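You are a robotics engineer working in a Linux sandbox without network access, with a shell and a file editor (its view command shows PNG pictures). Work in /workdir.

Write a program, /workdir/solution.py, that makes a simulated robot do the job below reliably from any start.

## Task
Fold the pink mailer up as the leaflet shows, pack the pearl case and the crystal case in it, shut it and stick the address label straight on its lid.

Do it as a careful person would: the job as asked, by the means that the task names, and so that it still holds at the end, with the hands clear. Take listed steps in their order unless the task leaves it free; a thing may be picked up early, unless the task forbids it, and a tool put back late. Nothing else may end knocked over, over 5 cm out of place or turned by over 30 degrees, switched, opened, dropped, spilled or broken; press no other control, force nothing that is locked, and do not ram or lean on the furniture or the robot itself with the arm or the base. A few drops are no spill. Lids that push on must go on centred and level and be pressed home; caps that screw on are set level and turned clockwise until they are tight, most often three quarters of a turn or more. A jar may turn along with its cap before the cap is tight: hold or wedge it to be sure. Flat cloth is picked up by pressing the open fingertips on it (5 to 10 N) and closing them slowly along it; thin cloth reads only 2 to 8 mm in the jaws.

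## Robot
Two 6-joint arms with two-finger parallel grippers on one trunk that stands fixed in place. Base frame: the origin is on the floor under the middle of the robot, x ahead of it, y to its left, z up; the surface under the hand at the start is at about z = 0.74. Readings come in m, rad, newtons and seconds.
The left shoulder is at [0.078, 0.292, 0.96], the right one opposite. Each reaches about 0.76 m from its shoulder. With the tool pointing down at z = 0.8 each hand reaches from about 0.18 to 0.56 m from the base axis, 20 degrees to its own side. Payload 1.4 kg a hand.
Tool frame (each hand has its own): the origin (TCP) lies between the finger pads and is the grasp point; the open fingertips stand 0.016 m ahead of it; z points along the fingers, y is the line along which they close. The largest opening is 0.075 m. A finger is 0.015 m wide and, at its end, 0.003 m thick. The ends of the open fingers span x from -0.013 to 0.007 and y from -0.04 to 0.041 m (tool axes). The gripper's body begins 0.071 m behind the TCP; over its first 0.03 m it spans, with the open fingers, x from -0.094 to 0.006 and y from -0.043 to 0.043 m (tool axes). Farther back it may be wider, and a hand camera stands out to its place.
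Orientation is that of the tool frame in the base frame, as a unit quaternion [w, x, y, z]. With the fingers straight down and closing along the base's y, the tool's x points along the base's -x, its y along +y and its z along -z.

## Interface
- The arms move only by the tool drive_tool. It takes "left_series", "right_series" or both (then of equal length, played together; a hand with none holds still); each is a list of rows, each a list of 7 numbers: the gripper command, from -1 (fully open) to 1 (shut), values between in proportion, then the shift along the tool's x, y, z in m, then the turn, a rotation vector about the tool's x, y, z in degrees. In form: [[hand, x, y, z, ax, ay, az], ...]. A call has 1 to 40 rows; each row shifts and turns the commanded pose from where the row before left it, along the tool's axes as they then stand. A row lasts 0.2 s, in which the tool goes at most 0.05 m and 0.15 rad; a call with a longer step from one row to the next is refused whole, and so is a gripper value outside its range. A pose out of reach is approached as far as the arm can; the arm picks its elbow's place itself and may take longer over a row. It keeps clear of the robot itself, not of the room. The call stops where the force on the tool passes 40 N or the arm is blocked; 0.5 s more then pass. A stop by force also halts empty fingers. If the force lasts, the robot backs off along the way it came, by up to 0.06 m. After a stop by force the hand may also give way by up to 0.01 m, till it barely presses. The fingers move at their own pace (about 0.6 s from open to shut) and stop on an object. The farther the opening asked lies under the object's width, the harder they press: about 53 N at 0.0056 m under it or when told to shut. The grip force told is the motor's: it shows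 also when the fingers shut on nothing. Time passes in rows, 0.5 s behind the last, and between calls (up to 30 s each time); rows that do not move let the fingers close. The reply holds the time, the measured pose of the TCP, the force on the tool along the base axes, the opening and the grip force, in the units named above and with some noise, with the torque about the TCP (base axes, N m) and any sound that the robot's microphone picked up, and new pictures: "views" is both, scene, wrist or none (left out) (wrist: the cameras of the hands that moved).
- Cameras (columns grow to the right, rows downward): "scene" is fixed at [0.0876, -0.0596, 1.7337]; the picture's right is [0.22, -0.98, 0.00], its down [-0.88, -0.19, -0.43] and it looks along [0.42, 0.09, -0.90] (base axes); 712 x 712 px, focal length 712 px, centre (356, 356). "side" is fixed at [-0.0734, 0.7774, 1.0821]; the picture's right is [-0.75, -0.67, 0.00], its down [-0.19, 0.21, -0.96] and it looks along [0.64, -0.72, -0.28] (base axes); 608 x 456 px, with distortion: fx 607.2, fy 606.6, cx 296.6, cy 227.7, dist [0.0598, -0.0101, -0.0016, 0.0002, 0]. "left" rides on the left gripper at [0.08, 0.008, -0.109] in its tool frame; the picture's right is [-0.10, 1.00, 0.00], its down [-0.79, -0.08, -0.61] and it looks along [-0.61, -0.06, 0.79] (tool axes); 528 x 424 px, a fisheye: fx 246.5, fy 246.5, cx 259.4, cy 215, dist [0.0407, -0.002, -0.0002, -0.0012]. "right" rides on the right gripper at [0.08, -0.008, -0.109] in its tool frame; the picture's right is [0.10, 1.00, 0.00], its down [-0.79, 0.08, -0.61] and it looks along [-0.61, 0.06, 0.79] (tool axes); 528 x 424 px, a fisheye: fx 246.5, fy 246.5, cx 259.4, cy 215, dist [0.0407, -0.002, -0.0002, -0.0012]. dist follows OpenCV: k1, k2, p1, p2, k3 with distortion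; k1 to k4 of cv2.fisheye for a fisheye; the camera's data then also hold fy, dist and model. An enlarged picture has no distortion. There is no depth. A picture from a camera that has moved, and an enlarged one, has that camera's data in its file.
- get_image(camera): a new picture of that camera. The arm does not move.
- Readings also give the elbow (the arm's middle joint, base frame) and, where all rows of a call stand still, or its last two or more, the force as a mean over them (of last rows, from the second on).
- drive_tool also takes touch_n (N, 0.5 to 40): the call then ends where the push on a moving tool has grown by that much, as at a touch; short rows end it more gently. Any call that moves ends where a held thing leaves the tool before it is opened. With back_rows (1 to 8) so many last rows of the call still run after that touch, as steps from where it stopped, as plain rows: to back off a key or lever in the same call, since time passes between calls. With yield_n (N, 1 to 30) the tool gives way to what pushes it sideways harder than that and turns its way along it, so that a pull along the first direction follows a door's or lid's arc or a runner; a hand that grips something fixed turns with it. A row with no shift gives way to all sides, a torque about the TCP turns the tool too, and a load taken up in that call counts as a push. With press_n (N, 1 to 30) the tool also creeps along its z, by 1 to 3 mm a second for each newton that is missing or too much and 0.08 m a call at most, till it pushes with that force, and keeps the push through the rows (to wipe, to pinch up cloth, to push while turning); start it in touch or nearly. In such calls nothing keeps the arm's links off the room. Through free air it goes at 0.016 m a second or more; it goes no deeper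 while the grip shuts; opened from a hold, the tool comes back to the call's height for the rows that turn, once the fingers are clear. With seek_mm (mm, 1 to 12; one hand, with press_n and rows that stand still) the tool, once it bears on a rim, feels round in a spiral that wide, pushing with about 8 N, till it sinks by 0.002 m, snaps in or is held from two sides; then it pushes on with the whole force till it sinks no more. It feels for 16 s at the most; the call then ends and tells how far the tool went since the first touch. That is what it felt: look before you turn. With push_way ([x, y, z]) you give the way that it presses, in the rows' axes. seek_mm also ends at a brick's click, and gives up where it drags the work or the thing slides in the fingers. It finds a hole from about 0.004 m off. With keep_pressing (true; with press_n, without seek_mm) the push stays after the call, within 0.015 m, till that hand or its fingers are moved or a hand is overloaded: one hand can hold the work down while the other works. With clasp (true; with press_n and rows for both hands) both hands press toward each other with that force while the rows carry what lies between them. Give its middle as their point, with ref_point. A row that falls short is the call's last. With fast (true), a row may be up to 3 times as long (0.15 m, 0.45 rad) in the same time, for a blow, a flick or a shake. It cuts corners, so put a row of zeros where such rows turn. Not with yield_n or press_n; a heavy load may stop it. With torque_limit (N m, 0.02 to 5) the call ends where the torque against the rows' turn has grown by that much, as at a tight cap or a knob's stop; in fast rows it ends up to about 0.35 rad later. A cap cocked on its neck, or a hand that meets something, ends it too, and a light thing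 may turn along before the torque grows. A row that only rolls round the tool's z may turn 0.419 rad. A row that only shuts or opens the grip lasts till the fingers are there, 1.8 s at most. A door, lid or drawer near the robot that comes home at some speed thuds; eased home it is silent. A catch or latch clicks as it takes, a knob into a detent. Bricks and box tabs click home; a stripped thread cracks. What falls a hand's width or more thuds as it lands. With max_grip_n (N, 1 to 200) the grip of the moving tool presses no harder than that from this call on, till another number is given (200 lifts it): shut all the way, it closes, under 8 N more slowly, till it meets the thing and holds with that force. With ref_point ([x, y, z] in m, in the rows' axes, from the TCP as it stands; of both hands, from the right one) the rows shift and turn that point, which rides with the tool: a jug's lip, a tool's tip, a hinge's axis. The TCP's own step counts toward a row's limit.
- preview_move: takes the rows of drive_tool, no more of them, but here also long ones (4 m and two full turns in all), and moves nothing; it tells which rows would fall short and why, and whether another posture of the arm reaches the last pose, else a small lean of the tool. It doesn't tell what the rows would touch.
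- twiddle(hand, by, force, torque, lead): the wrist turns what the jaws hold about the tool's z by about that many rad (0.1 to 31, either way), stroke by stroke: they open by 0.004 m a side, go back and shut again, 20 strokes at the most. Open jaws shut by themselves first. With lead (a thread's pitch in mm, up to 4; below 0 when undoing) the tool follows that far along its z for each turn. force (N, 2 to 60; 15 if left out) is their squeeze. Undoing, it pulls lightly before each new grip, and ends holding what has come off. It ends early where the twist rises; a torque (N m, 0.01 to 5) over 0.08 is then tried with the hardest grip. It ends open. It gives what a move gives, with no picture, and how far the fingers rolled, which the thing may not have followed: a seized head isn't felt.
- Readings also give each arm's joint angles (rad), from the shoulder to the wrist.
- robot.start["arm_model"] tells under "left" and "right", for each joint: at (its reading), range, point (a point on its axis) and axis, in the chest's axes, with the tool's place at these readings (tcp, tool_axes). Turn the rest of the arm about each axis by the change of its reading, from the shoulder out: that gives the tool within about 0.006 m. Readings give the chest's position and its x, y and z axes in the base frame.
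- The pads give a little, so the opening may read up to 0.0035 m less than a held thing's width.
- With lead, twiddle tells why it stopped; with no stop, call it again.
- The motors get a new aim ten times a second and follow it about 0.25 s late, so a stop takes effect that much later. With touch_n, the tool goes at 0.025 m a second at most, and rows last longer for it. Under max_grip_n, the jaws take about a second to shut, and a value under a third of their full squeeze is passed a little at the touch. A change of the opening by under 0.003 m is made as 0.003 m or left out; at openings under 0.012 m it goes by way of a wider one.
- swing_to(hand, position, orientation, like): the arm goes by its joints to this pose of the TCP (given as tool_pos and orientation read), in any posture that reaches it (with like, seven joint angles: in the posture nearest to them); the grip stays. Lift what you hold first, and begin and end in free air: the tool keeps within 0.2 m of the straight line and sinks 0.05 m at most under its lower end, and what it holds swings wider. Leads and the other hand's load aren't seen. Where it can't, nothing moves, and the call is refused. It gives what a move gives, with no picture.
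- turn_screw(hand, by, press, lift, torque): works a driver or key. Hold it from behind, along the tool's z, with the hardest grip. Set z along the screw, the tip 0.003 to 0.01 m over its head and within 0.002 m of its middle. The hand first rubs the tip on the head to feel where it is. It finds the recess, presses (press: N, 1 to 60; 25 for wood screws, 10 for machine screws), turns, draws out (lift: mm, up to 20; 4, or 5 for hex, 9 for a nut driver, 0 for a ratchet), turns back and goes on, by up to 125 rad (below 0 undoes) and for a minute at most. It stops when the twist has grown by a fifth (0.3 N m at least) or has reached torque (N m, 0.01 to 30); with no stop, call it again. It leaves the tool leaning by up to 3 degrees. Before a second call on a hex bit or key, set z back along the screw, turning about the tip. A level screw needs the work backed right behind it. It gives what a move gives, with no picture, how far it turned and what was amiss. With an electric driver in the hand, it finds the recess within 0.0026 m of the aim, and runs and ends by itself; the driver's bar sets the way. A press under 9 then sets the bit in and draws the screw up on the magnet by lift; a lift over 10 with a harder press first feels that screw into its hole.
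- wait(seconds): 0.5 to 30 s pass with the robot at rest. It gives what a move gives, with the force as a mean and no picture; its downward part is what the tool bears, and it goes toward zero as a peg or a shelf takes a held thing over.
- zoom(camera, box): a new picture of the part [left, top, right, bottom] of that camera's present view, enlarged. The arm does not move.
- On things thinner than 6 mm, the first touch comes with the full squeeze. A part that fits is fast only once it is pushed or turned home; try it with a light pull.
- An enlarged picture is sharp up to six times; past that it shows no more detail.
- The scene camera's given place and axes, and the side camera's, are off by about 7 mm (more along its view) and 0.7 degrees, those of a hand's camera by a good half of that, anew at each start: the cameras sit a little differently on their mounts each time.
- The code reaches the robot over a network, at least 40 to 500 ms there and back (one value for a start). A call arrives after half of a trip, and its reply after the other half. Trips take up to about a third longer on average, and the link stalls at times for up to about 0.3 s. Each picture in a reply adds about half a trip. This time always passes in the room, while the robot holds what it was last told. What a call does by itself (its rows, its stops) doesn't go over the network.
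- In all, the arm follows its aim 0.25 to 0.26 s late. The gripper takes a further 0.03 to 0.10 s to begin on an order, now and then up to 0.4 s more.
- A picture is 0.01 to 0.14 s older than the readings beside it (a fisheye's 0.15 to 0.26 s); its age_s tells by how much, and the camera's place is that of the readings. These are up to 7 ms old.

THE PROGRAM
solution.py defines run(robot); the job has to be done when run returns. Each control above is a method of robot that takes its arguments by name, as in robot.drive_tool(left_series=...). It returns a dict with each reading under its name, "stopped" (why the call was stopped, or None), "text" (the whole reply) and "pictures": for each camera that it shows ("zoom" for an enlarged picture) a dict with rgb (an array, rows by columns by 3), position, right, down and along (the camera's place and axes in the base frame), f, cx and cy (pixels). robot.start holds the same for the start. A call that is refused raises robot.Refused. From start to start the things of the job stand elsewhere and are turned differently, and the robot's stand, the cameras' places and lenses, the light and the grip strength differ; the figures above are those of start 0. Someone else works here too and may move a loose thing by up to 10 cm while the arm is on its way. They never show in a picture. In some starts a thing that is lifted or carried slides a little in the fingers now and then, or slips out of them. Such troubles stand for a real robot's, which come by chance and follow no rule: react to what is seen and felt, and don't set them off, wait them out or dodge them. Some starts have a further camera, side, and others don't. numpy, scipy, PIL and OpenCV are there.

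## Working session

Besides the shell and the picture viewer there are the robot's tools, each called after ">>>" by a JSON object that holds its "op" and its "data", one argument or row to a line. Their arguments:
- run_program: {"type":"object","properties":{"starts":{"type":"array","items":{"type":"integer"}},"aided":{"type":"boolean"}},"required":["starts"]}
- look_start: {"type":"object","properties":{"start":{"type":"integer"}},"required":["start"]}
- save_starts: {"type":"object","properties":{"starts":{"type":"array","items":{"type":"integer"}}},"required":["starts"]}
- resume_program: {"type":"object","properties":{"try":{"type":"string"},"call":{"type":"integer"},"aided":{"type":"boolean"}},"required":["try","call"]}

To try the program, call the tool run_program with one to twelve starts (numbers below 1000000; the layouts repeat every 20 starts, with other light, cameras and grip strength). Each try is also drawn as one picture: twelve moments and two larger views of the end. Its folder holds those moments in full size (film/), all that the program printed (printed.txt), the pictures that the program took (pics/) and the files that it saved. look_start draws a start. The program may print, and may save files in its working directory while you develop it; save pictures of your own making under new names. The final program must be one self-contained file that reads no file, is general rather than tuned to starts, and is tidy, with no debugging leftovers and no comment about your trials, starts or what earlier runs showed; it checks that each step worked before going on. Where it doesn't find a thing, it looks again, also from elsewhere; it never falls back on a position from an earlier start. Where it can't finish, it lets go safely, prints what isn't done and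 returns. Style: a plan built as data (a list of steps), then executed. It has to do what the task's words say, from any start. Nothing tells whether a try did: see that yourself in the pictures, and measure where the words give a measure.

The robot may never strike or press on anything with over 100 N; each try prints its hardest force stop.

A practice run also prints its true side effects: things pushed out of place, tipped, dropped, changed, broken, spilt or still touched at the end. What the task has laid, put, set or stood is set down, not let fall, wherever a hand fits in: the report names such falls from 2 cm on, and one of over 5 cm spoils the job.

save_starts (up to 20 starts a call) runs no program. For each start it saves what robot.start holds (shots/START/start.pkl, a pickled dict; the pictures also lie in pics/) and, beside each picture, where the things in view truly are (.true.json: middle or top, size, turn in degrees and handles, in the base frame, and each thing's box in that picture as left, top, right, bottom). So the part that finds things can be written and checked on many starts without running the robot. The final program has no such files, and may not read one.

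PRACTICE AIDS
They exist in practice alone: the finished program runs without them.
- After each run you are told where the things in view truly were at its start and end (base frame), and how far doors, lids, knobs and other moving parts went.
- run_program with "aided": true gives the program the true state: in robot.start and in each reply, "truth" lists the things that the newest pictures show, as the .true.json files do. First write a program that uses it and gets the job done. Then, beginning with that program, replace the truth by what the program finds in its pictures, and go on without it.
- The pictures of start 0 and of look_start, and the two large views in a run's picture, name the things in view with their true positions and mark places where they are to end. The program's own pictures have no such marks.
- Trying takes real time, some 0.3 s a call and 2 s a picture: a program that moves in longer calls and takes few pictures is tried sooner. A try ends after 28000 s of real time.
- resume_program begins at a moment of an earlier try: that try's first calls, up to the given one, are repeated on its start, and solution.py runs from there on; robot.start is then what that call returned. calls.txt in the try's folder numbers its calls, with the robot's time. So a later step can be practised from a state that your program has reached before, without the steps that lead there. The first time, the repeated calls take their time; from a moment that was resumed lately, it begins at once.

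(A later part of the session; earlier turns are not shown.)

View /workdir/runs/133_start125/film.png

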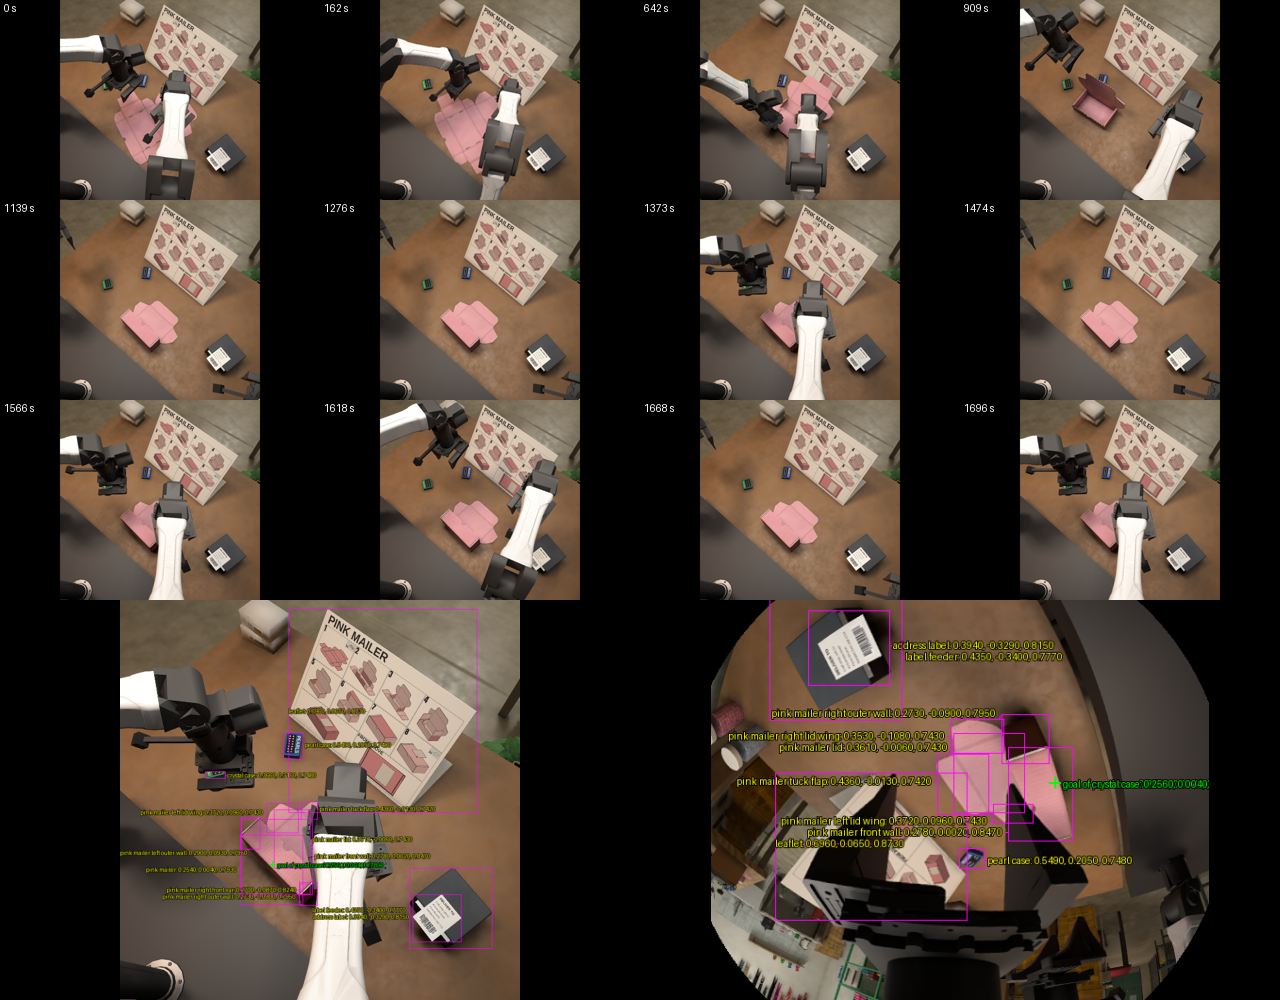

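View /workdir/runs/133_start127/film.png

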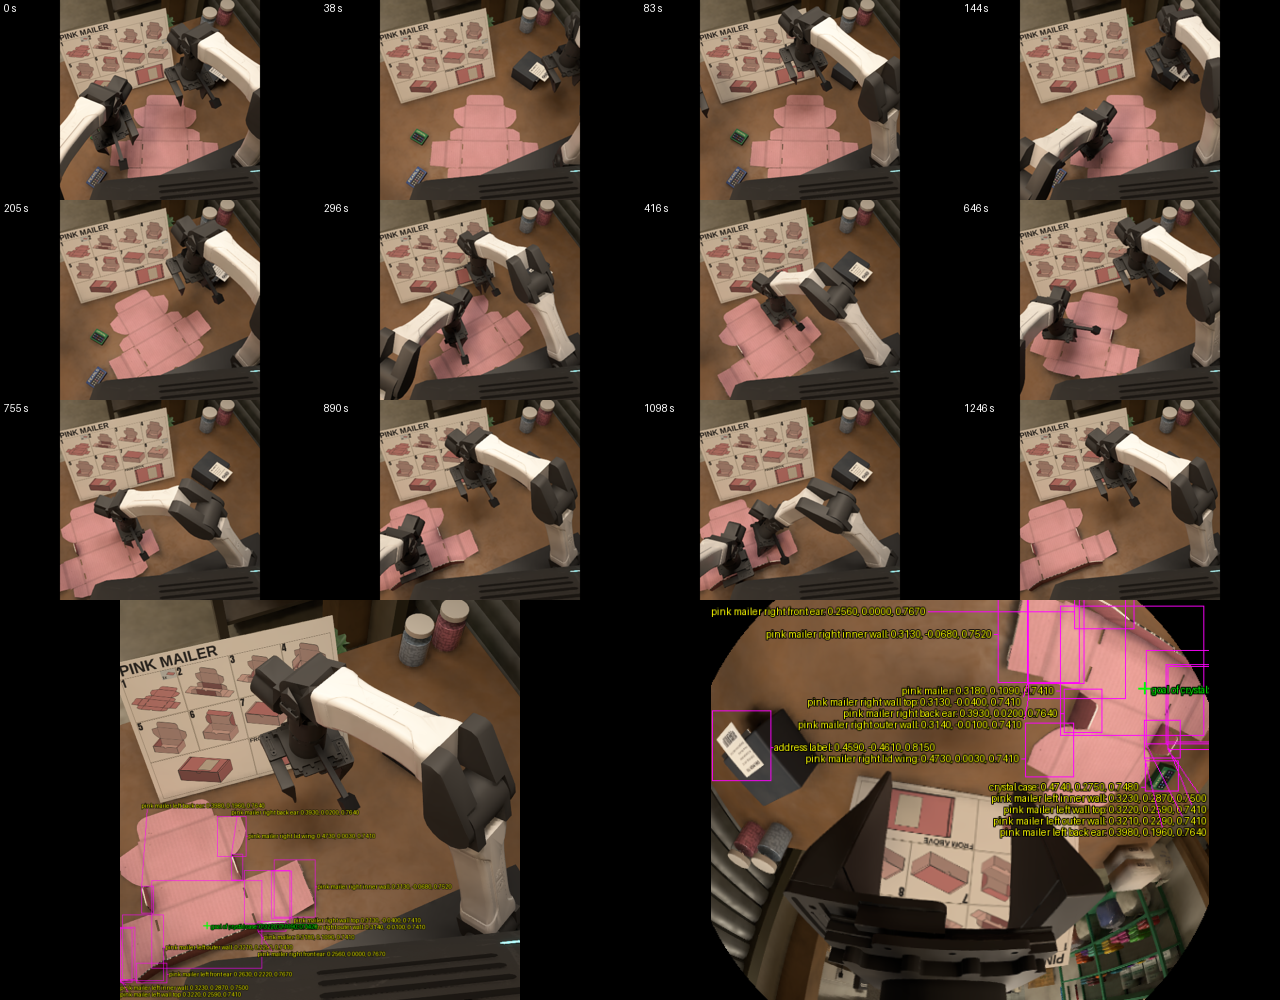

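```bash
cd /workdir/dev; cat p_job.py
```

```text
# ---------------------------------------------------------------- carrying moves out

TRAY_FLOOR = (0.16, 0.1, 0.02)     # where a case is clear of the wings and the tuck flap
APART = 0.02        # the two wrists have to keep this far apart, m
AMPLE = 0.014       # more room than this is no better, m
STATIONS = np.array([(x, y, yaw) for x in np.arange(0.27, 0.45, 0.01) for y in np.arange(-0.14, 0.15, 0.02)
                     for yaw in range(-138, -47, 6)])
SPOTS = np.array([(x, y, 0) for x in np.arange(0.25, 0.66, 0.025) for y in np.arange(-0.55, 0.56, 0.025)])
AROUND = np.mgrid[-0.27:0.271:0.005, -0.27:0.271:0.005].reshape(2, -1).T
BEARINGS = [(0, 0, 0), (60, 0, 0), (-70, 0, 0), (0, 20, 180), (0, 15, 90), (-70, 15, 0)]    # body, tilt and lean of a left hand that slides things
LAGGING = {'mailer': 0.61} | dict.fromkeys(CASES, 0.25)     # how far the fingertips slip on a thing that they slide, per m of its way
POSTS = [(0.35, 0.25, 0), (0.30, 0.42, 70), (0.42, 0.19, 0), (0.30, 0.17, -50)]    # where the left hand looks round from: x, y, body
DETOURS = list(product((0, -0.07, -0.15, 0.06), (0, 0.08, 0.16), (0, 0.05, 0.11)))


def rehearse(moves, before=()):
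    """The poses that moves lead each hand through, and those that the two hands have at once: [{hand: (tips, axes, gaps)}]."""
    def unlike(a, b):
        return np.linalg.norm(a.tip - b.tip) + 0.1 * np.linalg.norm(a.axes - b.axes) + abs(a.gap - b.gap)

    now, kept = dict(before), {}
    for verb, hand, aims, _ in moves:
        for i, one in enumerate(aims, 1):
            now[hand] = completed(one, now.get(hand, one))
            for hands, least in (((hand,), 0.002 if i == len(aims) else 0.01), (HANDS, 0.025)):
                if now.keys() >= set(hands) and all(sum(unlike(now[h], old[h]) for h in hands) > least for old in kept.setdefault(hands, [])):
                    kept[hands].append(dict(now))
        if verb in ('leave', 'spare'):
            now.pop(hand, None)
    return [{h: [np.array([old[h][i] for old in frames]) for i in range(3)] for h in hands} for hands, frames in kept.items()]


def in_batches(rate, poses):
    """`rate(poses)`, worked out for a few poses at a time to spare the memory."""
    return np.concatenate([rate(poses[i:i + 64]) for i in range(0, len(poses), 64)])


def differing(a, b):
    """About how far (m) the mailer's rim moves between two poses."""
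    return np.linalg.norm((a - b)[..., :2], axis=-1) + 0.002 * np.abs(wrap((a - b)[..., 2]))


def moved(one, pose):
    """An aim of a thing's own frame in the base frame."""
    origin, axes = placed(pose)
    changes = {'tip': lambda v: origin + axes @ v, 'axes': lambda v: axes @ v, 'push': lambda v: np.r_[axes @ v[:3], axes @ v[3:]]}
    return one._replace(**{key: change(getattr(one, key)) for key, change in changes.items() if getattr(one, key) is not None})


class Job:
    """What is known about the things, and the means to move among them."""

    def __init__(self, robot):
        self.rig = Rig(robot)
        self.poses = {}
        self.angles = self.seen = dict.fromkeys(CREASES, 0.0)   # as they should be now, and as they were last seen
        self.locked, self.packed = set(), set()
        self.room = None
        self.busy = {}      # the hands that touch something, with their last aims in that thing's frame
        self.kept = None    # the one of them that must not let go
        self.carried = {}   # what each hand carries
        self.seat = None    # where the feeder presented the label
        self.pinch = None
        self.working = []   # the creases that the present step bends
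        self.tries = 0      # how often that step has gone wrong

    def fingertip(self, hand):
        """Where a hand is in the mailer's frame."""
        origin, axes = placed(self.poses['mailer'])
        return axes.T @ (self.rig.where(hand)[0] - origin)

    def blocks(self, but=None):
        """The cases that lie on the table."""
        return {name: Block(self.poses[name], size) for name, size in CASES.items()
                if name not in (but, *self.packed, *self.carried.values())}

    def state(self):
        return np.r_[self.poses['mailer'], [self.angles[name] for name in CREASES]]

    def card(self):
        return cKDTree(in_room(self.poses['mailer'], card_points(self.angles)))

    def lookout(self, hand, *passing):
        """Where a free hand waits: beside the mailer, the other hand, and any aims that the other hand is bound for."""
        sign, others = SIGN[hand], (self.rig.aim[OTHER[hand]], *passing)
        out = max(np.clip(sign * self.poses['mailer'][1], -0.1, 0.1) + 0.25, *(sign * other.tip[1] + 0.18 for other in others))
        return Aim(np.array([0.36 - sign * 0.04, sign * out, 0.93]), stance(0, 6, 180), 0.0 if hand in self.carried else OPENING)

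    def leeway(self, hand, tips, axes, gaps, blocks=(), card=None):
        """By how much (m) each of these poses of a hand is within reach and clear of everything."""
        arm = self.rig.arms[hand]
        postures = arm.read_at(tips, axes)
        balls = hull(tips, axes, gaps)
        clear = np.fmin(self.room.clearance(balls), from_blocks(BEAM[:1], hull(*arm.pose(postures), gaps))) - 0.005
        clear = np.minimum(clear, from_blocks(blocks, balls))
        if card:
            clear = np.minimum(clear, card.query(balls, distance_upper_bound=0.08)[0])
        ends = balls[..., FINGERTIPS, :]
        footing = np.where(ends[..., 2] < TABLE + 0.008, on_map(self.room.top, ends) - 0.006, 1.0)
        barred = [np.linalg.norm(tips - bad.tip, axis=-1) + 0.06 * np.linalg.norm(axes - bad.axes, axis=(-2, -1)) - 0.02 for bad in self.rig.barred[hand]]
        return np.min([(clear - BALLS).min(-1), footing.min(-1), 0.25 * (arm.margin(postures) - 0.04), *barred], 0)

    def slack(self, rehearsal, poses, blocks=(), card=None):
        """The least leeway of rehearsed moves, for each pose of the thing that they are meant for."""
        def room(some):
            turns = placed(some)[1][:, None]
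            there = {hand: (in_room(some, tips), turns @ axes, gaps) for hand, (tips, axes, gaps) in part.items()}
            rooms = AMPLE + 4 * (apart(self.rig.arms, there) - APART) if len(part) == 2 else self.leeway(*part, *there[min(part)], blocks, card)
            return rooms.min(1, initial=1.0)

        least = np.full(len(poses), 1.0)
        for part in sorted(rehearsal, key=len):
            hopeful = least > -0.01
            if hopeful.any():
                least[hopeful] = np.minimum(least[hopeful], in_batches(room, poses[hopeful]))
        return least

    def perform(self, moves, thing='mailer'):
        for verb, hand, aims, options in (move for move in moves if move.verb != 'spare'):
            for one in aims:
                self.busy[hand] = completed(one, self.busy.get(hand, one))
            arguments = [hand, [moved(one, self.poses[thing]) for one in aims]] if hand else []
            getattr(self, verb)(*arguments, **options)

    def swing(self, hand, goal, rest=0):
        """Take the freest of many ways to the goal."""
        rig, card, blocks, other = self.rig, self.card(), self.blocks().values(), self.rig.aim[OTHER[hand]]
        rig.correct(hand, -rig.arms[hand].shift)
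        tips, axes = rig.arms[hand].arc(rig.aim[hand][:2], goal[:2], 0.04)
        if np.isnan(tips).any():
            rig.bar(hand, goal)
        bump = np.sin(np.linspace(0, np.pi, len(tips) + 1)[1:, None])
        ways = np.array([tips + np.minimum(steep * bump, 1) * detour * [1, SIGN[hand], 1] for steep in (2, 1) for detour in DETOURS])
        turns = np.broadcast_to(axes, ways.shape + (3,))
        room = np.minimum(self.leeway(hand, ways, turns, goal.gap, blocks, card),
                          apart(rig.arms, {hand: (ways, turns, goal.gap), OTHER[hand]: other[:3]}) - APART)
        if hand in self.carried:
            room = np.minimum(room, card.query(ways, distance_upper_bound=0.08)[0] - 0.04)
        strain = np.clip(0.02 - rig.arms[hand].margin(rig.arms[hand].read_at(ways, turns)), 0, None)
        best = np.argmin((np.clip(AMPLE - room, 0, None) ** 2 + 10 * strain).sum(1) + 2e-4 * np.abs(ways - tips).max(1).sum(1))
        log_way(hand, room[best], best)
        way = [Aim(tip, turned, goal.gap, FREE) for tip, turned in zip(ways[best], axes)]
        rig.travel({hand: way[(len(way) - 1) % 2::2]}, rest=rest, carrying=hand in self.carried)

    def withdraw(self, hand, *passing):
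        lookout = self.lookout(hand, *passing)
        if hand not in self.busy and np.linalg.norm(self.rig.aim[hand].tip - lookout.tip) > 0.05:
            try:
                self.swing(hand, lookout, rest=2)
            except Trouble:
                if self.tries < 2 or hand in self.carried:
                    raise
                self.rig.leap(hand, lookout)

    def approach(self, hand, aims, by):
        self.withdraw(OTHER[hand], *aims)
        self.swing(hand, aims[0], rest=2)
        if by:
            self.glance(hand, by)

    def play(self, ways, **options):
        stop = self.rig.play(ways, carrying=bool(self.carried.keys() & ways.keys()), **options)
        if stop:
            raise Trouble(f'a hand was stopped: {stop}')

    def go(self, hand, aims, settle=False, **options):
        self.play({hand: aims}, **options)
        if settle:
            self.rig.settle(hand)

    def leave(self, hand, aims, **options):
        self.carried.pop(hand, None)
        if aims:
            self.go(hand, aims, **options)
        self.busy.pop(hand, None)
        self.kept = None if self.kept == hand else self.kept
        self.swing(hand, self.lookout(hand), rest=2)

    def expect(self, fact, otherwise):
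        if not fact:
            raise Trouble(otherwise)

    def bearing(self, hand, _):
        self.expect(np.linalg.norm(self.rig.where(hand)[0] - self.rig.aim[hand].tip) < 0.014, f'the {hand} hand has missed its hold')

    def keep(self, hand, _):
        self.expect(self.holds(hand, CARD), 'the card is not in the fingers')
        self.kept = hand

    def creased(self, bent):
        self.angles = self.angles | bent

    def hold(self, seconds):
        self.rig.call('wait', seconds=seconds)

    def holds(self, hand, width):
        return -np.interp(width, [0.002, 0.04], [0.001, 0.007]) < self.rig.gap(hand) - width < 0.003

    def held(self, hand, _, name, width):
        self.expect(self.holds(hand, width), f'the {name} is not in the fingers')
        self.carried[hand] = name

    def sticky(self, hand, _):
        self.carried[hand] = 'label'

    def recover(self):
        """Let go of whatever the hands touch, but not of the label, and draw them back."""
        if self.kept and not self.holds(self.kept, CARD):
            self.kept = None
        for hand in sorted(self.busy.keys() - {self.kept}, key=self.rig.gap, reverse=True):
            now = self.rig.aim[hand]
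            gap = 0.0 if self.carried.get(hand) == 'label' else min(max(self.rig.gap(hand), now.gap) + 0.012, OPENING)
            ways = now.tip + np.array([(0.045, 0.035), (0.045, 0), (0, 0.035), (0.015, 0)]) @ [UP, -now.axes[:, 2]]
            clear = ways[np.argmax(np.minimum(self.leeway(hand, ways, np.array([now.axes] * 4), gap), 0.005))]
            self.rig.play({hand: [Aim(push=FREE), Aim(gap=gap, rows=3), Aim(clear)]}, step=0.015, max_grip_n=200 if gap else 30)
            if gap:
                self.carried.pop(hand, None)
            del self.busy[hand]
            self.withdraw(hand)

    # ------------------------------------------------------------ looking

    def glance(self, hand, name):
        """Check from close by that a thing is still in its place, and learn how far the hand is off there."""
        view, pose, tip = self.rig.see(hand), self.poses[name], self.rig.aim[hand].tip
        if name == 'mailer':
            edges, kind = card_edges([view], self.state()), OF_CARD
        elif name == 'label':
            edges, kind = label_edges([view], pose, FEEDER[2]), OF_LABEL
        else:
            edges, kind = case_edges([view], name, pose, self.state()), OF_BLOCK
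        shift, share = seeming_shift(view, edges[0], kind, tip)
        log_glance(self, hand, name, view, shift, share)
        if share < (0.35 if self.tries < 2 else 0.15) or np.linalg.norm(shift) > (0.015 if share > 0.6 else 0.008):
            raise Trouble(f'the {name} is not where it was')
        self.rig.correct(hand, -shift)

    def close_views(self):
        """What the free hands' cameras and the fixed ones show of the mailer."""
        free = [hand for hand in HANDS if hand not in self.busy]
        for hand in sorted(free, key=lambda hand: -SIGN[hand] * self.rig.aim[hand].tip[1]):
            self.withdraw(hand)
        points = in_room(self.poses['mailer'], card_points(self.angles, True))
        return [view for view in [self.rig.see(hand) for hand in free] + [self.rig.see(name, points, 20) for name in self.rig.fixed] if view]

    def look_round(self):
        """More and more views of the whole table, from one post after another."""
        free, views = [hand for hand in HANDS if hand not in self.busy], []
        for x, y, body in POSTS:
            posts = {hand: self.lookout(hand)._replace(tip=np.array([x, SIGN[hand] * y, 0.98]), axes=stance(SIGN[hand] * body, 10, 180)) for hand in free}
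            self.rig.travel({hand: self.rig.direct(hand, post) for hand, post in posts.items()}, rest=2)
            views += [self.rig.see(name) for name in (*free, *self.rig.fixed)]
            yield views

    def look(self, bent=None):
        """Find the mailer anew; `bent` tells which creases should have changed, and to what."""
        bent, before, pose = bent or {}, self.seen, self.poses['mailer']
        raised = [name for name in CREASES if name in bent or abs(before[name]) > 4]
        self.creased(bent)
        for views in chain([self.close_views()], self.look_round()):
            fits = [find_card(views[-6:], pose, self.angles, bent)]
            if any(abs(before[name] - angle) > 20 for name, angle in bent.items()):
                fits += [fit for fit in [find_card(views[-6:], pose, before, bent)] if fit[2] > fits[0][2] + 0.05]
            if fits[-1][2] < 0.68:
                fits += [find_card(views[-6:], start, before, raised) for start in (pose, pink_middle(views, pose, before))]
            found, angles, share = max(fits, key=lambda fit: fit[2])
            log_look(self, views[-6:], bent, found, angles, share)
            if share > 0.58:
                self.poses['mailer'] = found
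                self.angles = self.seen = snapped(angles, self.locked)
                return views
        raise Trouble('the mailer is not to be seen')

    def locate(self, *names, least=1):
        """Find cases or the label anew, from at least so many posts."""
        missing = set(names)
        for count, views in enumerate(self.look_round(), 1):
            for name in sorted(missing) if count >= least else ():
                pose, share = find_label(views) if name == 'label' else find_case(views, name, self.state(), self.poses.get(name))
< truncated lines 282-391 >
...n (0, 0.07)] + [footing, (raised.query(balls, distance_upper_bound=0.06)[0] - BALLS).min(-1) - 0.004]
            steps = np.cumprod(np.min(rooms, 0) > 0, 0).sum(0)
            strokes[hand] += [(count, ends[:, i], axes) for i, count in enumerate(steps) if count > 2]
        return strokes

    def drag(self, name, route, points, height):
        """Slide a thing along the first part of the route under the fingertips: of both hands if they can, for one cannot turn it."""
        strokes = self.strokes(name, route, points, height)
        teams = [(0.01 * one[0], {hand: one}) for hand in HANDS for one in strokes[hand]]
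        teams += [(min(a[0], b[0]) + 25 * min(np.linalg.norm(a[1][0] - b[1][0]), 0.24), {'left': a, 'right': b})
                  for a in strokes['left'] for b in strokes['right'] if a[1][0, 1] > b[1][0, 1] + 0.09]
        for _, team in sorted(teams, key=lambda team: -team[0]):
            count = min(steps for steps, _, _ in team.values())
            poses = {hand: (tips[:count], np.array([axes] * count), 0.014) for hand, (_, tips, axes) in team.items()}
            if len(team) == 1 or apart(self.rig.arms, poses).min() > APART:
                break
        else:
            raise Trouble(f'no hand can slide the {name}')
        log('  drag', name, count, 'of', len(route), [(h, t[0].round(2), a[0][:, 0].round(1)) for h, (t, a, _) in poses.items()])

        def over(hand, i, height, force=0, pull=0, rows=1):
            tips, axes, gap = poses[hand]
            return Aim(tips[i] + height * UP, axes[i], gap, push(pull * unit(tips[i] - tips[i - 1]) - force * UP), rows)

        for hand in set(HANDS) - set(team):
            self.withdraw(hand, over(OTHER[hand], 0, 0))
        for hand in team:
            self.swing(hand, over(hand, 0, 0.07))
        self.busy.update(dict.fromkeys(team))
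        self.play({h: [over(h, 0, 0.005), over(h, 0, 0, rows=2), over(h, 0, 0, 5.5)] for h in team}, rest=1)
        self.play({h: [over(h, i, 0, 5.5, 3.3) for i in range(1, count)] for h in team}, step=0.012, rest=2)
        self.poses[name] = route[count - 1]
        self.play({h: [over(h, -1, 0, 3), over(h, -1, 0), over(h, -1, 0.07)] for h in team})
        for hand in team:
            self.leave(hand, [])

    # ------------------------------------------------------------ moving the cases

    def ways_to_take(self, name, candidates):
        """Those of the grips by which the case can be taken, each with its leeway; that of the farther hand counts for less."""
        pose, blocks, card = self.poses[name][None], self.blocks(name).values(), self.card()
        rated = [(self.slack(rehearse(take(name, grip, 2)), pose, blocks, card)[0], grip) for grip in candidates]
        return [(min(room, AMPLE) * (1 if SIGN[grip.hand] * pose[0, 1] > 0 else 0.3), grip) for room, grip in rated if room > 0]

    def carry(self, name, grip, goal, floor=0):
        """Take a case to the goal, or back to where it was if it cannot be set down there."""
        start = self.poses[name]
        try:
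            self.perform(take(name, grip), name)
            self.poses[name] = goal
            self.perform(put(name, grip, floor), name)
        except Trouble:
            if grip.hand in self.carried and self.holds(grip.hand, grip.width / 1000):
                self.poses[name] = start
                self.play({grip.hand: [Aim(np.r_[self.rig.aim[grip.hand].tip[:2], TABLE + CARRY / 1000], push=FREE)]})
                self.perform(put(name, grip), name)
            self.carried.clear()
            raise

    def stow(self, names, swept):
        """Set one of these cases down well away from the swept points, where it will be easy to pack."""
        self.locate(*names)
        away = cKDTree(swept[swept[:, 2] < TABLE + 0.06, :2]).query(SPOTS[:, :2])[0]
        for name in names:
            blocks, card, free = self.blocks(name).values(), self.card(), self.bare(name)
            merit = np.minimum(away, 0.14) - 0.15 * np.linalg.norm(SPOTS[:, :2] - self.poses[name][:2], axis=1)
            spots = SPOTS[np.argsort(-np.where((free > 0.055) & (away > 0.055), merit, -1))[:30]]
            goals = (spots[:, None] + np.arange(0, 180, 20)[:, None] * UP).reshape(-1, 3)
            handy = np.max([self.slack(rehearse(take(name, grip)), goals, blocks, card) for grip in grips(name, [PACKING_LEAN])], 0)
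            for _, grip in sorted(self.ways_to_take(name, grips(name, (20, 35, 5, 50, -15), True)), key=lambda way: -way[0]):
                both = np.concatenate([goals, goals + 180 * UP])
                room = np.minimum(self.slack(rehearse(put(name, grip)), both, blocks, card), np.tile(handy, 2))
                if room.max() > 0.005:
                    goal = both[np.argmax(np.minimum(room, AMPLE) - 0.0003 * np.tile(np.arange(len(goals)) // 9, 2))]
                    log('  stow', name, self.poses[name].round(3), grip, goal.round(3))
                    return self.carry(name, grip, goal)
        self.fetch(names[0])

    def bare(self, name):
        """How much bare table there is round each spot, if this case is not counted."""
        places = SPOTS + TABLE * UP
        return np.min([on_map(self.room.top, places), self.room.clearance(places), from_blocks(self.blocks(name).values(), places) - 0.02], 0)

    def fetch(self, name):
        """Slide a case that no hand can take to the nearest spot where one can; it lags behind the fingertips."""
        start, blocks, card = self.poses[name], self.blocks(name).values(), self.card()
        goals = SPOTS[(self.bare(name) > 0.045) & (card.query(SPOTS + TABLE * UP)[0] > 0.05)] + start * UP
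        room = np.max([self.slack(rehearse(take(name, grip, 2)), goals, blocks, card) for grip in grips(name, (35, 5))], 0)
        goal = goals[np.argmax(np.minimum(room, AMPLE) - 0.15 * np.linalg.norm(goals - start, axis=1))]
        length, width, height = CASES[name]
        top = AROUND[(np.abs(AROUND) < [length / 2, width / 2]).all(1)]
        self.drag(name, np.linspace(start, goal + 0.03 * unit(goal - start), 12), np.c_[top, np.full(len(top), height)], height)


# ---------------------------------------------------------------- the steps; each one checks that it has worked

def measure(job):
    job.poses['mailer'] = calibrate(job.rig)


def survey(job):
    views = job.locate('label', *CASES, least=3)
    job.room = Room(views, job.poses['mailer'], Block(feeder_pose(job.poses['label']), FEEDER))
    job.look()


def bend(job, wanted, moves, *arguments):
    """Make the moves unless the creases are at the wanted angles already: {crease: (least, usual, most)}."""
    def amiss():
        return [name for name, (least, _, most) in wanted.items() if not least <= job.angles[name] <= most]

    job.working = list(wanted)
    if amiss():
        job.make_room(moves(job, *arguments))
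        job.perform(moves(job, *arguments))
        job.look({name: usual for name, (_, usual, _) in wanted.items()})
    for name in amiss():
        raise Trouble(f'the {name} stands at {job.angles[name]:.0f} degrees')


def lock(job, hand, moves):
    """Roll a side wall over and lock it."""
    job.working = ['back'] + [f'{hand} {name}' for name in ('outer', 'top', 'inner')]
    if job.kept or not latched(job):
        job.make_room(moves(job))
        job.perform(moves(job))
    job.look(dict.fromkeys(job.working, 89.7))
    if min(job.angles['back'], job.angles[f'{hand} outer']) < 80:
        job.rig.clicks = 0
        raise Trouble(f'the {hand} wall has not locked')
    job.locked.add(hand)
    job.angles = job.seen = snapped(job.angles, job.locked)


def pack(job, name, place):
    """Take a case and set it down on the tray's floor, `place` mm right of the middle."""
    def in_tray(grip):
        return np.r_[in_room(job.poses['mailer'], [(place / 1000, 0.004, 0)])[0, :2], job.poses['mailer'][2] + 90 - grip.body]

    for _ in range(5):
        job.locate(name)
        corners = in_room(job.poses[name], [(x, y, 0) for x in (-0.5, 0.5) for y in (-0.5, 0.5)] * np.array(CASES[name]))
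        if from_blocks([Block(job.poses['mailer'], TRAY_FLOOR, -0.01)], corners).max() < 0:
            return job.packed.add(name)
        job.make_room([go('left', *[aim((place, 4, z), pointing(0, PACKING_LEAN, 180), 55) for z in (7, CARRY)])])
        ways = [(min(room, job.slack(rehearse(put(name, grip, 1.6)), in_tray(grip)[None])[0]), grip)
                for room, grip in job.ways_to_take(name, grips(name, [PACKING_LEAN]))]
        room, grip = max(ways, default=(0, None))
        log('  pack', name, room, grip)
        if room > 0:
            job.carry(name, grip, in_tray(grip), 1.6)
        else:
            job.stow([name], job.card().data)
        job.look()
    raise Trouble(f'the {name} is not in the mailer')


def choose_pinch(job):
    """The first of the roomiest ways to take the label by which it can also be laid on the lid."""
    job.room.feeder = Block(feeder_pose(job.seat), np.subtract(FEEDER, 0.014))     # now the fingers have to come close to it
    rooms = {pinch: min(job.slack(rehearse(peel(pinch)), job.seat[None])[0], 0.005) for pinch in PINCHES}
    for pinch in sorted(rooms, key=rooms.get, reverse=True):
        if rooms[pinch] > -0.015 and job.rating(rehearse(stick(pinch)), STATIONS).max() > 0.005:
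            log('  pinch', pinch, rooms[pinch])
            return pinch
    raise Trouble('no hand can reach the label')


def label_on_feeder(job, views):
    """Where the label lies, at its seat or behind it, and how well the views bear that out."""
    way = heading(job.seat[2] + 90)
    pose, share = max((fit_label(views, job.seat + back * way) for back in np.arange(0, 0.05, 0.012)), key=lambda fit: fit[1])
    face = in_room(pose, list(product(np.linspace(-0.022, 0.022, 5), np.linspace(-0.01, 0.03, 5), FEEDER[2:])))
    return pose, share * (max(view.sample(view.colours.white, view.project(face)).mean() for view in views) > 0.6)


def slipped_back(job):
    """Find the label anew. Returns how far (mm) it has slipped back from where its feeder presented it."""
    for views in job.look_round() if job.seat is not None else ():
        pose, share = label_on_feeder(job, views)
        log_locate(job, views, 'label', pose, share)
        if share > 0.7:
            job.poses['label'] = pose
            return 1000 * (pose - job.seat) @ heading(pose[2] + 90)
    before = job.poses['label']
    job.locate('label', least=3)
    found, job.poses['label'] = job.poses['label'], before
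    job.expect(np.linalg.norm((found - before)[:2]) < 0.12, 'the label is not on its feeder')
    job.poses['label'] = job.seat = found
    return 0


def peel_label(job):
    if not job.carried:
        job.expect(slipped_back(job) < 12, 'the label has slipped back on its feeder')
        job.pinch = choose_pinch(job)
        job.make_room(stick(job.pinch))
        job.perform(peel(job.pinch), 'label')
        job.busy.clear()
        job.withdraw(job.pinch.hand)
    share = label_on_feeder(job, [job.rig.see(name) for name in (job.pinch.hand, *job.rig.fixed)])[1]
    log('  note left on feeder', round(share, 2))
    if share > 0.57:
        job.carried.clear()
        raise Trouble('the label is still on its feeder')


def label_on_lid(job):
    """Where on the lid the label lies (mm)."""
    views, (origin, axes) = job.look(), placed(job.poses['mailer'])
    pose, share = fit_label(views, np.r_[(origin + axes @ np.r_[LABEL_AT, 0] / 1000)[:2], job.poses['mailer'][2]], LID_TOP / 1000)
    log_case(job, views, 'label', (pose, share))
    if share < 0.4:
        raise Trouble('the label is not on the lid')
    return 1000 * (axes.T @ (placed(pose)[0] - origin))[:2]


def stick_label(job):
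    if job.carried:
        job.make_room(stick(job.pinch))
        job.perform(stick(job.pinch))
    label_on_lid(job)


def smooth_label(job):
    middle = label_on_lid(job)
    job.make_room(smooth('left', middle))
    job.perform(smooth('left', middle))
    label_on_lid(job)


# ---------------------------------------------------------------- the plan

PLAN = [('measure the arms against the mailer', measure),
        ('look round', survey),
        *[(f'loosen the {h} inner wall', bend, {f'{h} inner': (13, 19, 180)}, flip, h, f'{h} inner', 0, 0, 42) for h in HANDS],
        *[step for h in HANDS for step in (
            (f'lift the {h} back ear', bend, {f'{h} back ear': (6.5, 10, 180)}, flip, h, f'{h} back ear', 72, 0, 33),
            (f'fold the {h} back ear', bend, {f'{h} back ear': (88, 98, 125)}, sweep, h, f'{h} back ear', 74, 0, 25, 0, 163,
             (-SIDE[h] * 45, -20), pointing(0, 15, SIDE[h] * 90), 1.2))],
        ('lift the front wall', bend, {'front': (11, 18, 180)}, flip, 'left', 'front', -70, -90, 35),
        ('raise the front wall', bend, {'front': (81, 89, 98)}, sweep, 'left', 'front', -66, -90, 1, 75, 159, (55, 0), pointing(0, 32, -90), 3.5),
        *[(f'fold the {h} front ear', bend, {f'{h} front ear': (86, 98, 135)}, fold_front_ear, h) for h in HANDS[::-1]],
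        ('lift the back wall', bend, {'back': (24, 35, 95)}, lift_back),
        ('lock the left side wall', lock, 'left', lock_left),
        ('lock the right side wall', lock, 'right', lock_right),
        ('pack the pearl case', pack, 'pearl case', 30),
        ('pack the crystal case', pack, 'crystal case', -30),
        *[(f'fold the {h} wing', bend, {f'{h} wing': (83, 91, 100)}, fold_wing, h) for h in HANDS[::-1]],
        ('fold the tuck flap', bend, {'tuck': (52, 62, 130), 'lid': (-40, -12, 40)}, fold_tuck),
        ('shut the lid', bend, {'lid': (85, 90, 95)}, shut),
        ('peel the label off its feeder', peel_label),
        ('lay the label on the lid', stick_label),
        ('press the label on', smooth_label)]
TRIES = 12


def attempt(job, step, *arguments):
    """Carry a step out, afresh after each trouble. Returns the last trouble, or None if the step is done."""
    job.working, job.rig.clicks, job.rig.barred = [], 0, {hand: [] for hand in HANDS}
    for job.tries in range(TRIES):
        try:
            if job.tries and job.room:
                job.recover()
                job.look({name: job.angles[name] for name in job.working})
            return step(job, *arguments)
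        except Trouble as trouble:
            log('  TROUBLE', trouble)
            last = trouble
    return last


def let_go(job):
    """Leave everything lying, with the hands clear."""
    job.kept = None
    job.recover()
    if job.carried:
        job.perform(put_back(job.pinch), 'label')


def run(robot):
    job = Job(robot)
    for done, (name, *step) in enumerate(PLAN):
        trouble = attempt(job, *step)
        if trouble:
            print(f'Could not {name}: {trouble}. Not done: ' + '; '.join(name for name, *_ in PLAN[done:]) + '.')
            attempt(job, let_go)
            return
    print('The mailer is folded, packed, shut and labelled.')
```

```bash
cd /workdir/runs; awk '{print}' 133_start125/calls.txt | cut -c1-150 | awk -F'[ :]+' '{print}' | sed -n '455,560p'; ls 133_start125/pics | tail -150 | grep png | tr '\n' ' '; cat /workdir/dev/pv
```

```text
455 1000.9 s get_image
456 1001.3 s get_image
457 1001.7 s get_image
458 1015.9 s drive_tool
459 1016.2 s get_image
460 1016.6 s get_image
461 1017.0 s get_image
462 1017.5 s get_image
463 1031.7 s drive_tool
464 1032.0 s get_image
465 1032.5 s get_image
466 1032.9 s get_image
467 1033.3 s get_image
468 1044.9 s drive_tool
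469 1048.0 s drive_tool
470 1048.3 s get_image
471 1048.7 s get_image
472 1049.1 s zoom
473 1049.7 s zoom
474 1057.7 s drive_tool
475 1057.9 s get_image
476 1058.3 s get_image
477 1058.7 s get_image
478 1059.1 s get_image
479 1069.9 s drive_tool
480 1070.2 s get_image
481 1070.6 s get_image
482 1071.0 s get_image
483 1071.5 s get_image
484 1084.2 s drive_tool
485 1084.6 s get_image
486 1085.0 s get_image
487 1085.4 s get_image
488 1085.8 s get_image
489 1098.7 s drive_tool
490 1099.0 s get_image
491 1099.4 s get_image
492 1099.9 s get_image
493 1100.3 s get_image
494 1112.0 s drive_tool
495 1115.3 s drive_tool
496 1115.6 s get_image
497 1116.0 s get_image
498 1116.4 s zoom
499 1116.9 s zoom
500 1125.2 s drive_tool
501 1125.5 s get_image
502 1125.9 s get_image
503 1126.3 s get_image
504 1126.8 s get_image
505 1137.8 s drive_tool
506 1138.1 s get_image
507 1138.5 s get_image
508 1138.9 s get_image
509 1139.3 s get_image
510 1153.0 s drive_tool
511 1153.3 s get_image
512 1153.7 s get_image
513 1154.1 s get_image
514 1154.5 s get_image
515 1167.8 s drive_tool
516 1168.1 s get_image
517 1168.5 s get_image
518 1168.9 s get_image
519 1169.3 s get_image
520 1181.5 s drive_tool
521 1184.6 s drive_tool
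522 1184.9 s get_image
523 1185.3 s get_image
524 1185.8 s zoom
525 1186.1 s zoom
526 1194.8 s drive_tool
527 1195.1 s get_image
528 1195.5 s get_image
529 1196.0 s get_image
530 1196.4 s get_image
531 1207.5 s drive_tool
532 1207.8 s get_image
533 1208.2 s get_image
534 1208.6 s get_image
535 1209.0 s get_image
536 1221.8 s drive_tool
537 1222.1 s get_image
538 1222.5 s get_image
539 1223.0 s get_image
540 1223.4 s get_image
541 1235.2 s drive_tool
542 1235.5 s get_image
543 1235.9 s get_image
544 1236.4 s get_image
545 1236.8 s get_image
546 1248.8 s drive_tool
547 1251.9 s drive_tool
548 1252.2 s get_image
549 1252.7 s get_image
550 1253.0 s zoom
551 1253.4 s zoom
552 1262.5 s drive_tool
553 1262.8 s get_image
554 1263.3 s get_image
555 1263.7 s get_image
556 1264.1 s get_image
557 1274.9 s drive_tool
558 1275.2 s get_image
559 1275.6 s get_image
560 1276.1 s get_image
683_right.png 684_scene.png 685_side.png 687_left.png 688_right.png 689_scene.png 690_side.png 692_left.png 693_right.png 694_scene.png 695_side.png 697_left.png 698_right.png 699_scene.png 700_side.png 703_left.png 704_right.png 705_zoom.png 706_zoom.png 708_left.png 709_right.png 710_scene.png 711_side.png 713_left.png 714_right.png 715_scene.png 716_side.png 718_left.png 719_right.png 720_scene.png 721_side.png 723_left.png 724_right.png 725_scene.png 726_side.png 729_left.png 730_right.png 731_zoom.png 732_zoom.png 734_left.png 735_right.png 736_scene.png 737_side.png 739_left.png 740_right.png 741_scene.png 742_side.png 744_left.png 745_right.png 746_scene.png 747_side.png 749_left.png 750_right.png 751_scene.png 752_side.png 755_left.png 756_right.png 757_zoom.png 758_zoom.png 760_left.png 761_right.png 762_scene.png 763_side.png 765_left.png 766_right.png 767_scene.png 768_side.png 770_left.png 771_right.png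 772_scene.png 773_side.png 775_left.png 776_right.png 777_scene.png 778_side.png #!/usr/bin/env python3
"""pv RUN call ... : tile the pictures of those calls"""
import sys,glob,os,cv2,numpy as np
OF_CARD=0; exec(open('/workdir/dev/looks.py').read())
d=glob.glob('/workdir/runs/'+sys.argv[1]+'*')[0]; ims=[]
for c in sys.argv[2:]:
    im=cv2.imread(picfile(d,int(c)))[...,::-1].copy(); cv2.putText(im,c,(5,30),0,1,(255,255,0),2); ims.append(im)
tile(ims,4,400)
```

```bash
cd /workdir/dev; sed -n 275,345p p_job.py; grep -n "def lock_right" -A48 m_moves.py; grep -n "def snapped" -A22 *.py | head -40
```

```text
    def locate(self, *names, least=1):
        """Find cases or the label anew, from at least so many posts."""
        missing = set(names)
        for count, views in enumerate(self.look_round(), 1):
            for name in sorted(missing) if count >= least else ():
                pose, share = find_label(views) if name == 'label' else find_case(views, name, self.state(), self.poses.get(name))
                log_locate(self, views, name, pose, share)
                near = share and np.linalg.norm((pose - self.poses.get(name, pose))[:2]) < 0.12
                if share > (0.5 if count == len(POSTS) else 0.7 if near else 0.85):
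                    self.poses[name] = pose
                    missing.remove(name)
            if not missing:
                return views
        raise Trouble(f'the {missing.pop()} is not to be seen')

    # ------------------------------------------------------------ making room for a step

    def lying(self, poses, blocks=()):
        """By how much the mailer, folded as it is, would keep clear of things and on the table at these poses."""
        def room(some):
            there = in_room(some, points)
            clear = np.minimum(self.room.clearance(there), from_blocks(blocks, there))
            return np.minimum(clear.min(-1) - 0.002, on_map(self.room.top, in_room(some, base)).min(-1) + 0.015)

        points, base = np.vstack([card_points(self.angles, True), card_points(self.angles)]), card_points({}, True)[:4]
        points = points[np.unique((points / 0.015).round(), axis=0, return_index=True)[1]]
        return in_batches(room, poses.reshape(-1, 3)).reshape(poses.shape[:-1])

    def rating(self, aims, poses, blocks=()):
        rating = self.lying(poses, blocks)
        fit = rating > min(-0.005, np.median(rating))
        if fit.any():
            rating[fit] = np.minimum(rating[fit], self.slack(aims, poses[fit], blocks))
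        return np.where(fit, np.minimum(rating, AMPLE), -1.0)

    def route(self, goal):
        """Poses that lead the mailer to the goal, bulging as far as it takes to pass things by."""
        start, middle = self.poses['mailer'], np.array([[0, 0.043, 0]])
        spin = wrap(goal[2] - start[2])
        ends = in_room(np.array([start, goal]), middle)[:, 0]
        t = np.linspace(0, 1, int(max(abs(spin) / 5, np.linalg.norm(ends[1] - ends[0]) / 0.012)) + 3)[:, None]
        turned = start * UP + t * spin * UP
        straight = turned + ends[0] + t * (ends[1] - ends[0]) - in_room(turned, middle)[:, 0]
        bulges = np.array([(x, y, 0) for x in np.arange(-0.08, 0.09, 0.02) for y in np.arange(-0.08, 0.09, 0.02)])
        routes = straight + np.sin(np.pi * t) * bulges[:, None]
        cost = (np.clip(0.018 - self.lying(routes), 0, None) ** 2).mean(1) + 2e-4 * np.linalg.norm(bulges, axis=1)
        return routes[cost.argmin()]

    def make_room(self, moves):
        """Shift the mailer, and any case that is in the way, till the moves can be made."""
        aims, stations = rehearse(moves, self.busy), STATIONS
        for _ in range(16):
            here, blocks = self.poses['mailer'], self.blocks()
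            if self.rating(aims, here[None], blocks.values())[0] >= 0:
                return
            poses = np.vstack([stations, here])
            far = np.abs(np.c_[poses[:, :2] - here[:2], poses[:, 1], wrap(poses[:, 2] + 90)]) @ [0.02, 0.02, 0.03, 0.0002]
            rating = self.rating(aims, poses, blocks.values())
            if not self.busy and (rating - far).max() < 0.75 * AMPLE - far.min():
                rating = np.maximum(rating, self.rating(aims, poses) - 0.25 * AMPLE)
            goal = poses[np.argmax(rating - far)]
            log('  room', here.round(3), '->', goal.round(3), f'rating {rating[np.argmax(rating - far)] * 1000:.0f}')
            if self.rating(aims, goal[None])[0] < 0:
                break
            route = self.route(goal)
            swept = np.vstack([in_room(route, card_points(self.angles)).reshape(-1, 3)] + [
                hull(in_room(goal, tips), placed(goal)[1] @ axes, gaps).reshape(-1, 3) for part in aims for tips, axes, gaps in part.values()])
            crowding = [name for name, block in blocks.items() if from_blocks([block], swept).min() < 0.012]
            if crowding and not self.busy:
                self.stow(crowding, swept)
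322:def lock_right(job):
323-    def pin(height, force=0, rows=1):
324-        return aim((-74.7, 0, 58.1 + height), turn(Y, -62) @ pointing(-90), 40, force=-force * UP, rows=rows)
325-
326-    def ears(x, height):
327-        return aim((x, 0, height), pointing(90, 38, -90), 44)
328-
329-    yield approach('left', pin(35))
330-    yield go('left', pin(4), pin(-2, rows=2), pin(0, 10), rest=1)
331-    yield bearing('left')
332-    if job.angles['right outer'] < 20:      # an ear that stands out would stop the wall
333-        yield approach('right', ears(116, 70))
334-        yield go('right', ears(116, 22), ears(100, 22), ears(86, 22), rest=2)
335-        yield leave('right', ears(108, 22), ears(116, 70))
336-    yield from roll_side(job, 'right')
337-    yield leave('left', pin(0), pin(80))
338-
339-
340-# ---------------------------------------------------------------- folding the lid and shutting it
341-
342-def fold_wing(job, hand, tight=23):
343-    side, helper = SIDE[hand], OTHER[hand]
344-    axes = pointing(-side * 90, 38, side * 90)
345-
346-    def lid(gap, back, rows=1):
347-        return aim(np.array([-side * 45, 53.4, 128]) - back * axes[:, 2], axes, gap, rows=rows)
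348-
349-    def at(*how, **more):
350-        return round_corner(hand, np.array([side * 82.4, 53.4, 122]), -Y, *how, **more)
351-
352-    yield approach(helper, lid(36, 105))
353-    yield go(helper, lid(36, 0), rest=1, settle=True)
354-    yield go(helper, lid(0, 0), rest=2, max_grip_n=30)
355-    yield approach(hand, at(0, 10, rise=50))
356-    yield go(hand, at(0, 10), rest=1)
357-    yield go(hand, *[at(a, 0, np.interp(a, [0, 110, 135], [0.3, 1.5, 0])) for a in range(0, 136, 9)], rest=1)
358-    yield go(hand, aim((side * 40, 54.2, 122), at(0).axes, tight, Y, rows=4), rest=2)
359-    yield hold()
360-    yield leave(hand, *[at(a, 1, rows=2) for a in (135, 120, 105, 92, 82)], at(78, 6), at(78, 6, rise=45))
361-    yield leave(helper, lid(30, 0, 3), lid(30, 105))
362-
363-
364-def on_ridge(height, force=0, rows=1):
365-    """An aim for the left hand's upper fingertip on the locked left wall, where it pins the tray."""
366-    return aim((-88.5 - 0.7 * max(height - 5, 0), 0, 57 + height), turn(Y, -35) @ pointing(0), 12, X, -force * UP, rows)
367-
368-
369-def pin_ridge():
370-    yield approach('left', on_ridge(43))
f_see.py:260:def snapped(angles, locked):
f_see.py-261-    """The angles with those of the locked side walls, and of what they hold, made exact."""
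f_see.py-262-    for side in locked:
f_see.py-263-        angles = angles | {f'{side} {name}': 89.7 for name in ('outer', 'top', 'inner', 'front ear', 'back ear')}
f_see.py-264-        angles.update(back=90.0, lid=min(angles['lid'] + angles['back'] - 90, 91.0))
f_see.py-265-    return angles
f_see.py-266-
f_see.py-267-
f_see.py-268-def find_card(views, pose, angles, bent=(), doubt=0.01):
f_see.py-269-    """The mailer's pose and creases near those expected, and the share of its edges that the views bear out."""
f_see.py-270-    state = np.r_[pose, [angles[name] for name in CREASES]]
f_see.py-271-    changed = np.isin(CREASES, list(bent))
f_see.py-272-    doubtful = CARRIED[:, changed].any(1)
f_see.py-273-
f_see.py-274-    def settle(state, reaches, panels=None):
f_see.py-275-        loose = changed | (np.abs(state[3:]) > 4)
f_see.py-276-        spread, expected = np.r_[doubt, doubt, 500 * doubt, np.where(changed, 8, np.where(loose, 4, 0.7))], state * np.r_[1, 1, 1, loose]
f_see.py-277-        for reach in reaches:
f_see.py-278-            state = refine(views, card_edges(views, state, panels), card_motions(state), spread, state, expected, reach)
f_see.py-279-        return state
f_see.py-280-
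f_see.py-281-    def start_from(pose):
f_see.py-282-        trial = np.r_[pose, state[3:]]
```

```bash
cd /workdir/runs; sed -n '385,446p' 133_start125/calls.txt | cut -c1-40 | paste - - - -; ls 133_start125/film; ls 133_start125/pics | grep png | awk -F_ '$1>400 && $1<500' | tr '\n' ' '; echo; grep -n "get_image\|zoom" 133_start125/calls.txt | sed -n '1,400p' | awk '$2>860 && $2<960 {print $1}' | tr '\n' ' '
```

```text
385 874.1 s drive_tool	386 876.9 s drive_tool	387 879.1 s drive_tool	388 880.6 s drive_tool
389 882.7 s drive_tool	390 885.3 s drive_tool	391 890.9 s drive_tool	392 892.7 s drive_tool
393 897.4 s drive_tool	394 897.7 s get_image	395 898.1 s get_image	396 898.5 s zoom
397 898.9 s zoom	398 904.2 s drive_tool	399 904.5 s get_image	400 904.9 s get_image
401 905.4 s get_image	402 905.8 s get_image	403 907.8 s drive_tool	404 908.1 s get_image
405 908.5 s get_image	406 908.9 s get_image	407 909.3 s get_image	408 913.3 s drive_tool
409 917.0 s drive_tool	410 919.2 s drive_tool	411 921.6 s drive_tool	412 923.5 s drive_tool
413 928.3 s drive_tool	414 928.6 s get_image	415 929.0 s get_image	416 929.4 s zoom
417 929.8 s zoom	418 932.9 s drive_tool	419 933.1 s get_image	420 933.6 s get_image
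421 934.0 s get_image	422 934.4 s get_image	423 937.4 s drive_tool	424 940.8 s drive_tool
425 941.1 s get_image	426 942.7 s drive_tool	427 944.0 s drive_tool	428 945.5 s drive_tool
429 947.0 s drive_tool	430 948.3 s drive_tool	431 950.1 s drive_tool	432 951.9 s drive_tool
433 956.2 s drive_tool	434 956.6 s get_image	435 957.7 s drive_tool	436 962.0 s drive_tool
437 964.1 s drive_tool	438 965.5 s drive_tool	439 966.9 s drive_tool	440 968.2 s drive_tool
441 970.1 s drive_tool	442 973.1 s drive_tool	443 977.6 s drive_tool	444 977.9 s get_image
445 978.3 s get_image	446 978.7 s zoom		
00_0s.png
01_162s.png
02_642s.png
03_909s.png
04_1139s.png
05_1276s.png
06_1373s.png
07_1474s.png
08_1566s.png
09_1618s.png
10_1668s.png
11_1696s.png
406_left.png 407_right.png 408_zoom.png 409_zoom.png 411_left.png 414_right.png 419_right.png 444_left.png 445_right.png 446_zoom.png 447_zoom.png 449_left.png 450_right.png 451_scene.png 452_side.png 454_left.png 455_right.png 456_scene.png 457_side.png 464_left.png 465_right.png 466_zoom.png 467_zoom.png 469_left.png 470_right.png 471_scene.png 472_side.png 475_left.png 484_left.png 494_left.png 495_right.png 496_zoom.png 497_zoom.png 
394:394 395:395 396:396 397:397 399:399 400:400 401:401 402:402 404:404 405:405 406:406 407:407 414:414 415:415 416:416 417:417 419:419 420:420 421:421 422:422 425:425 434:434 
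```

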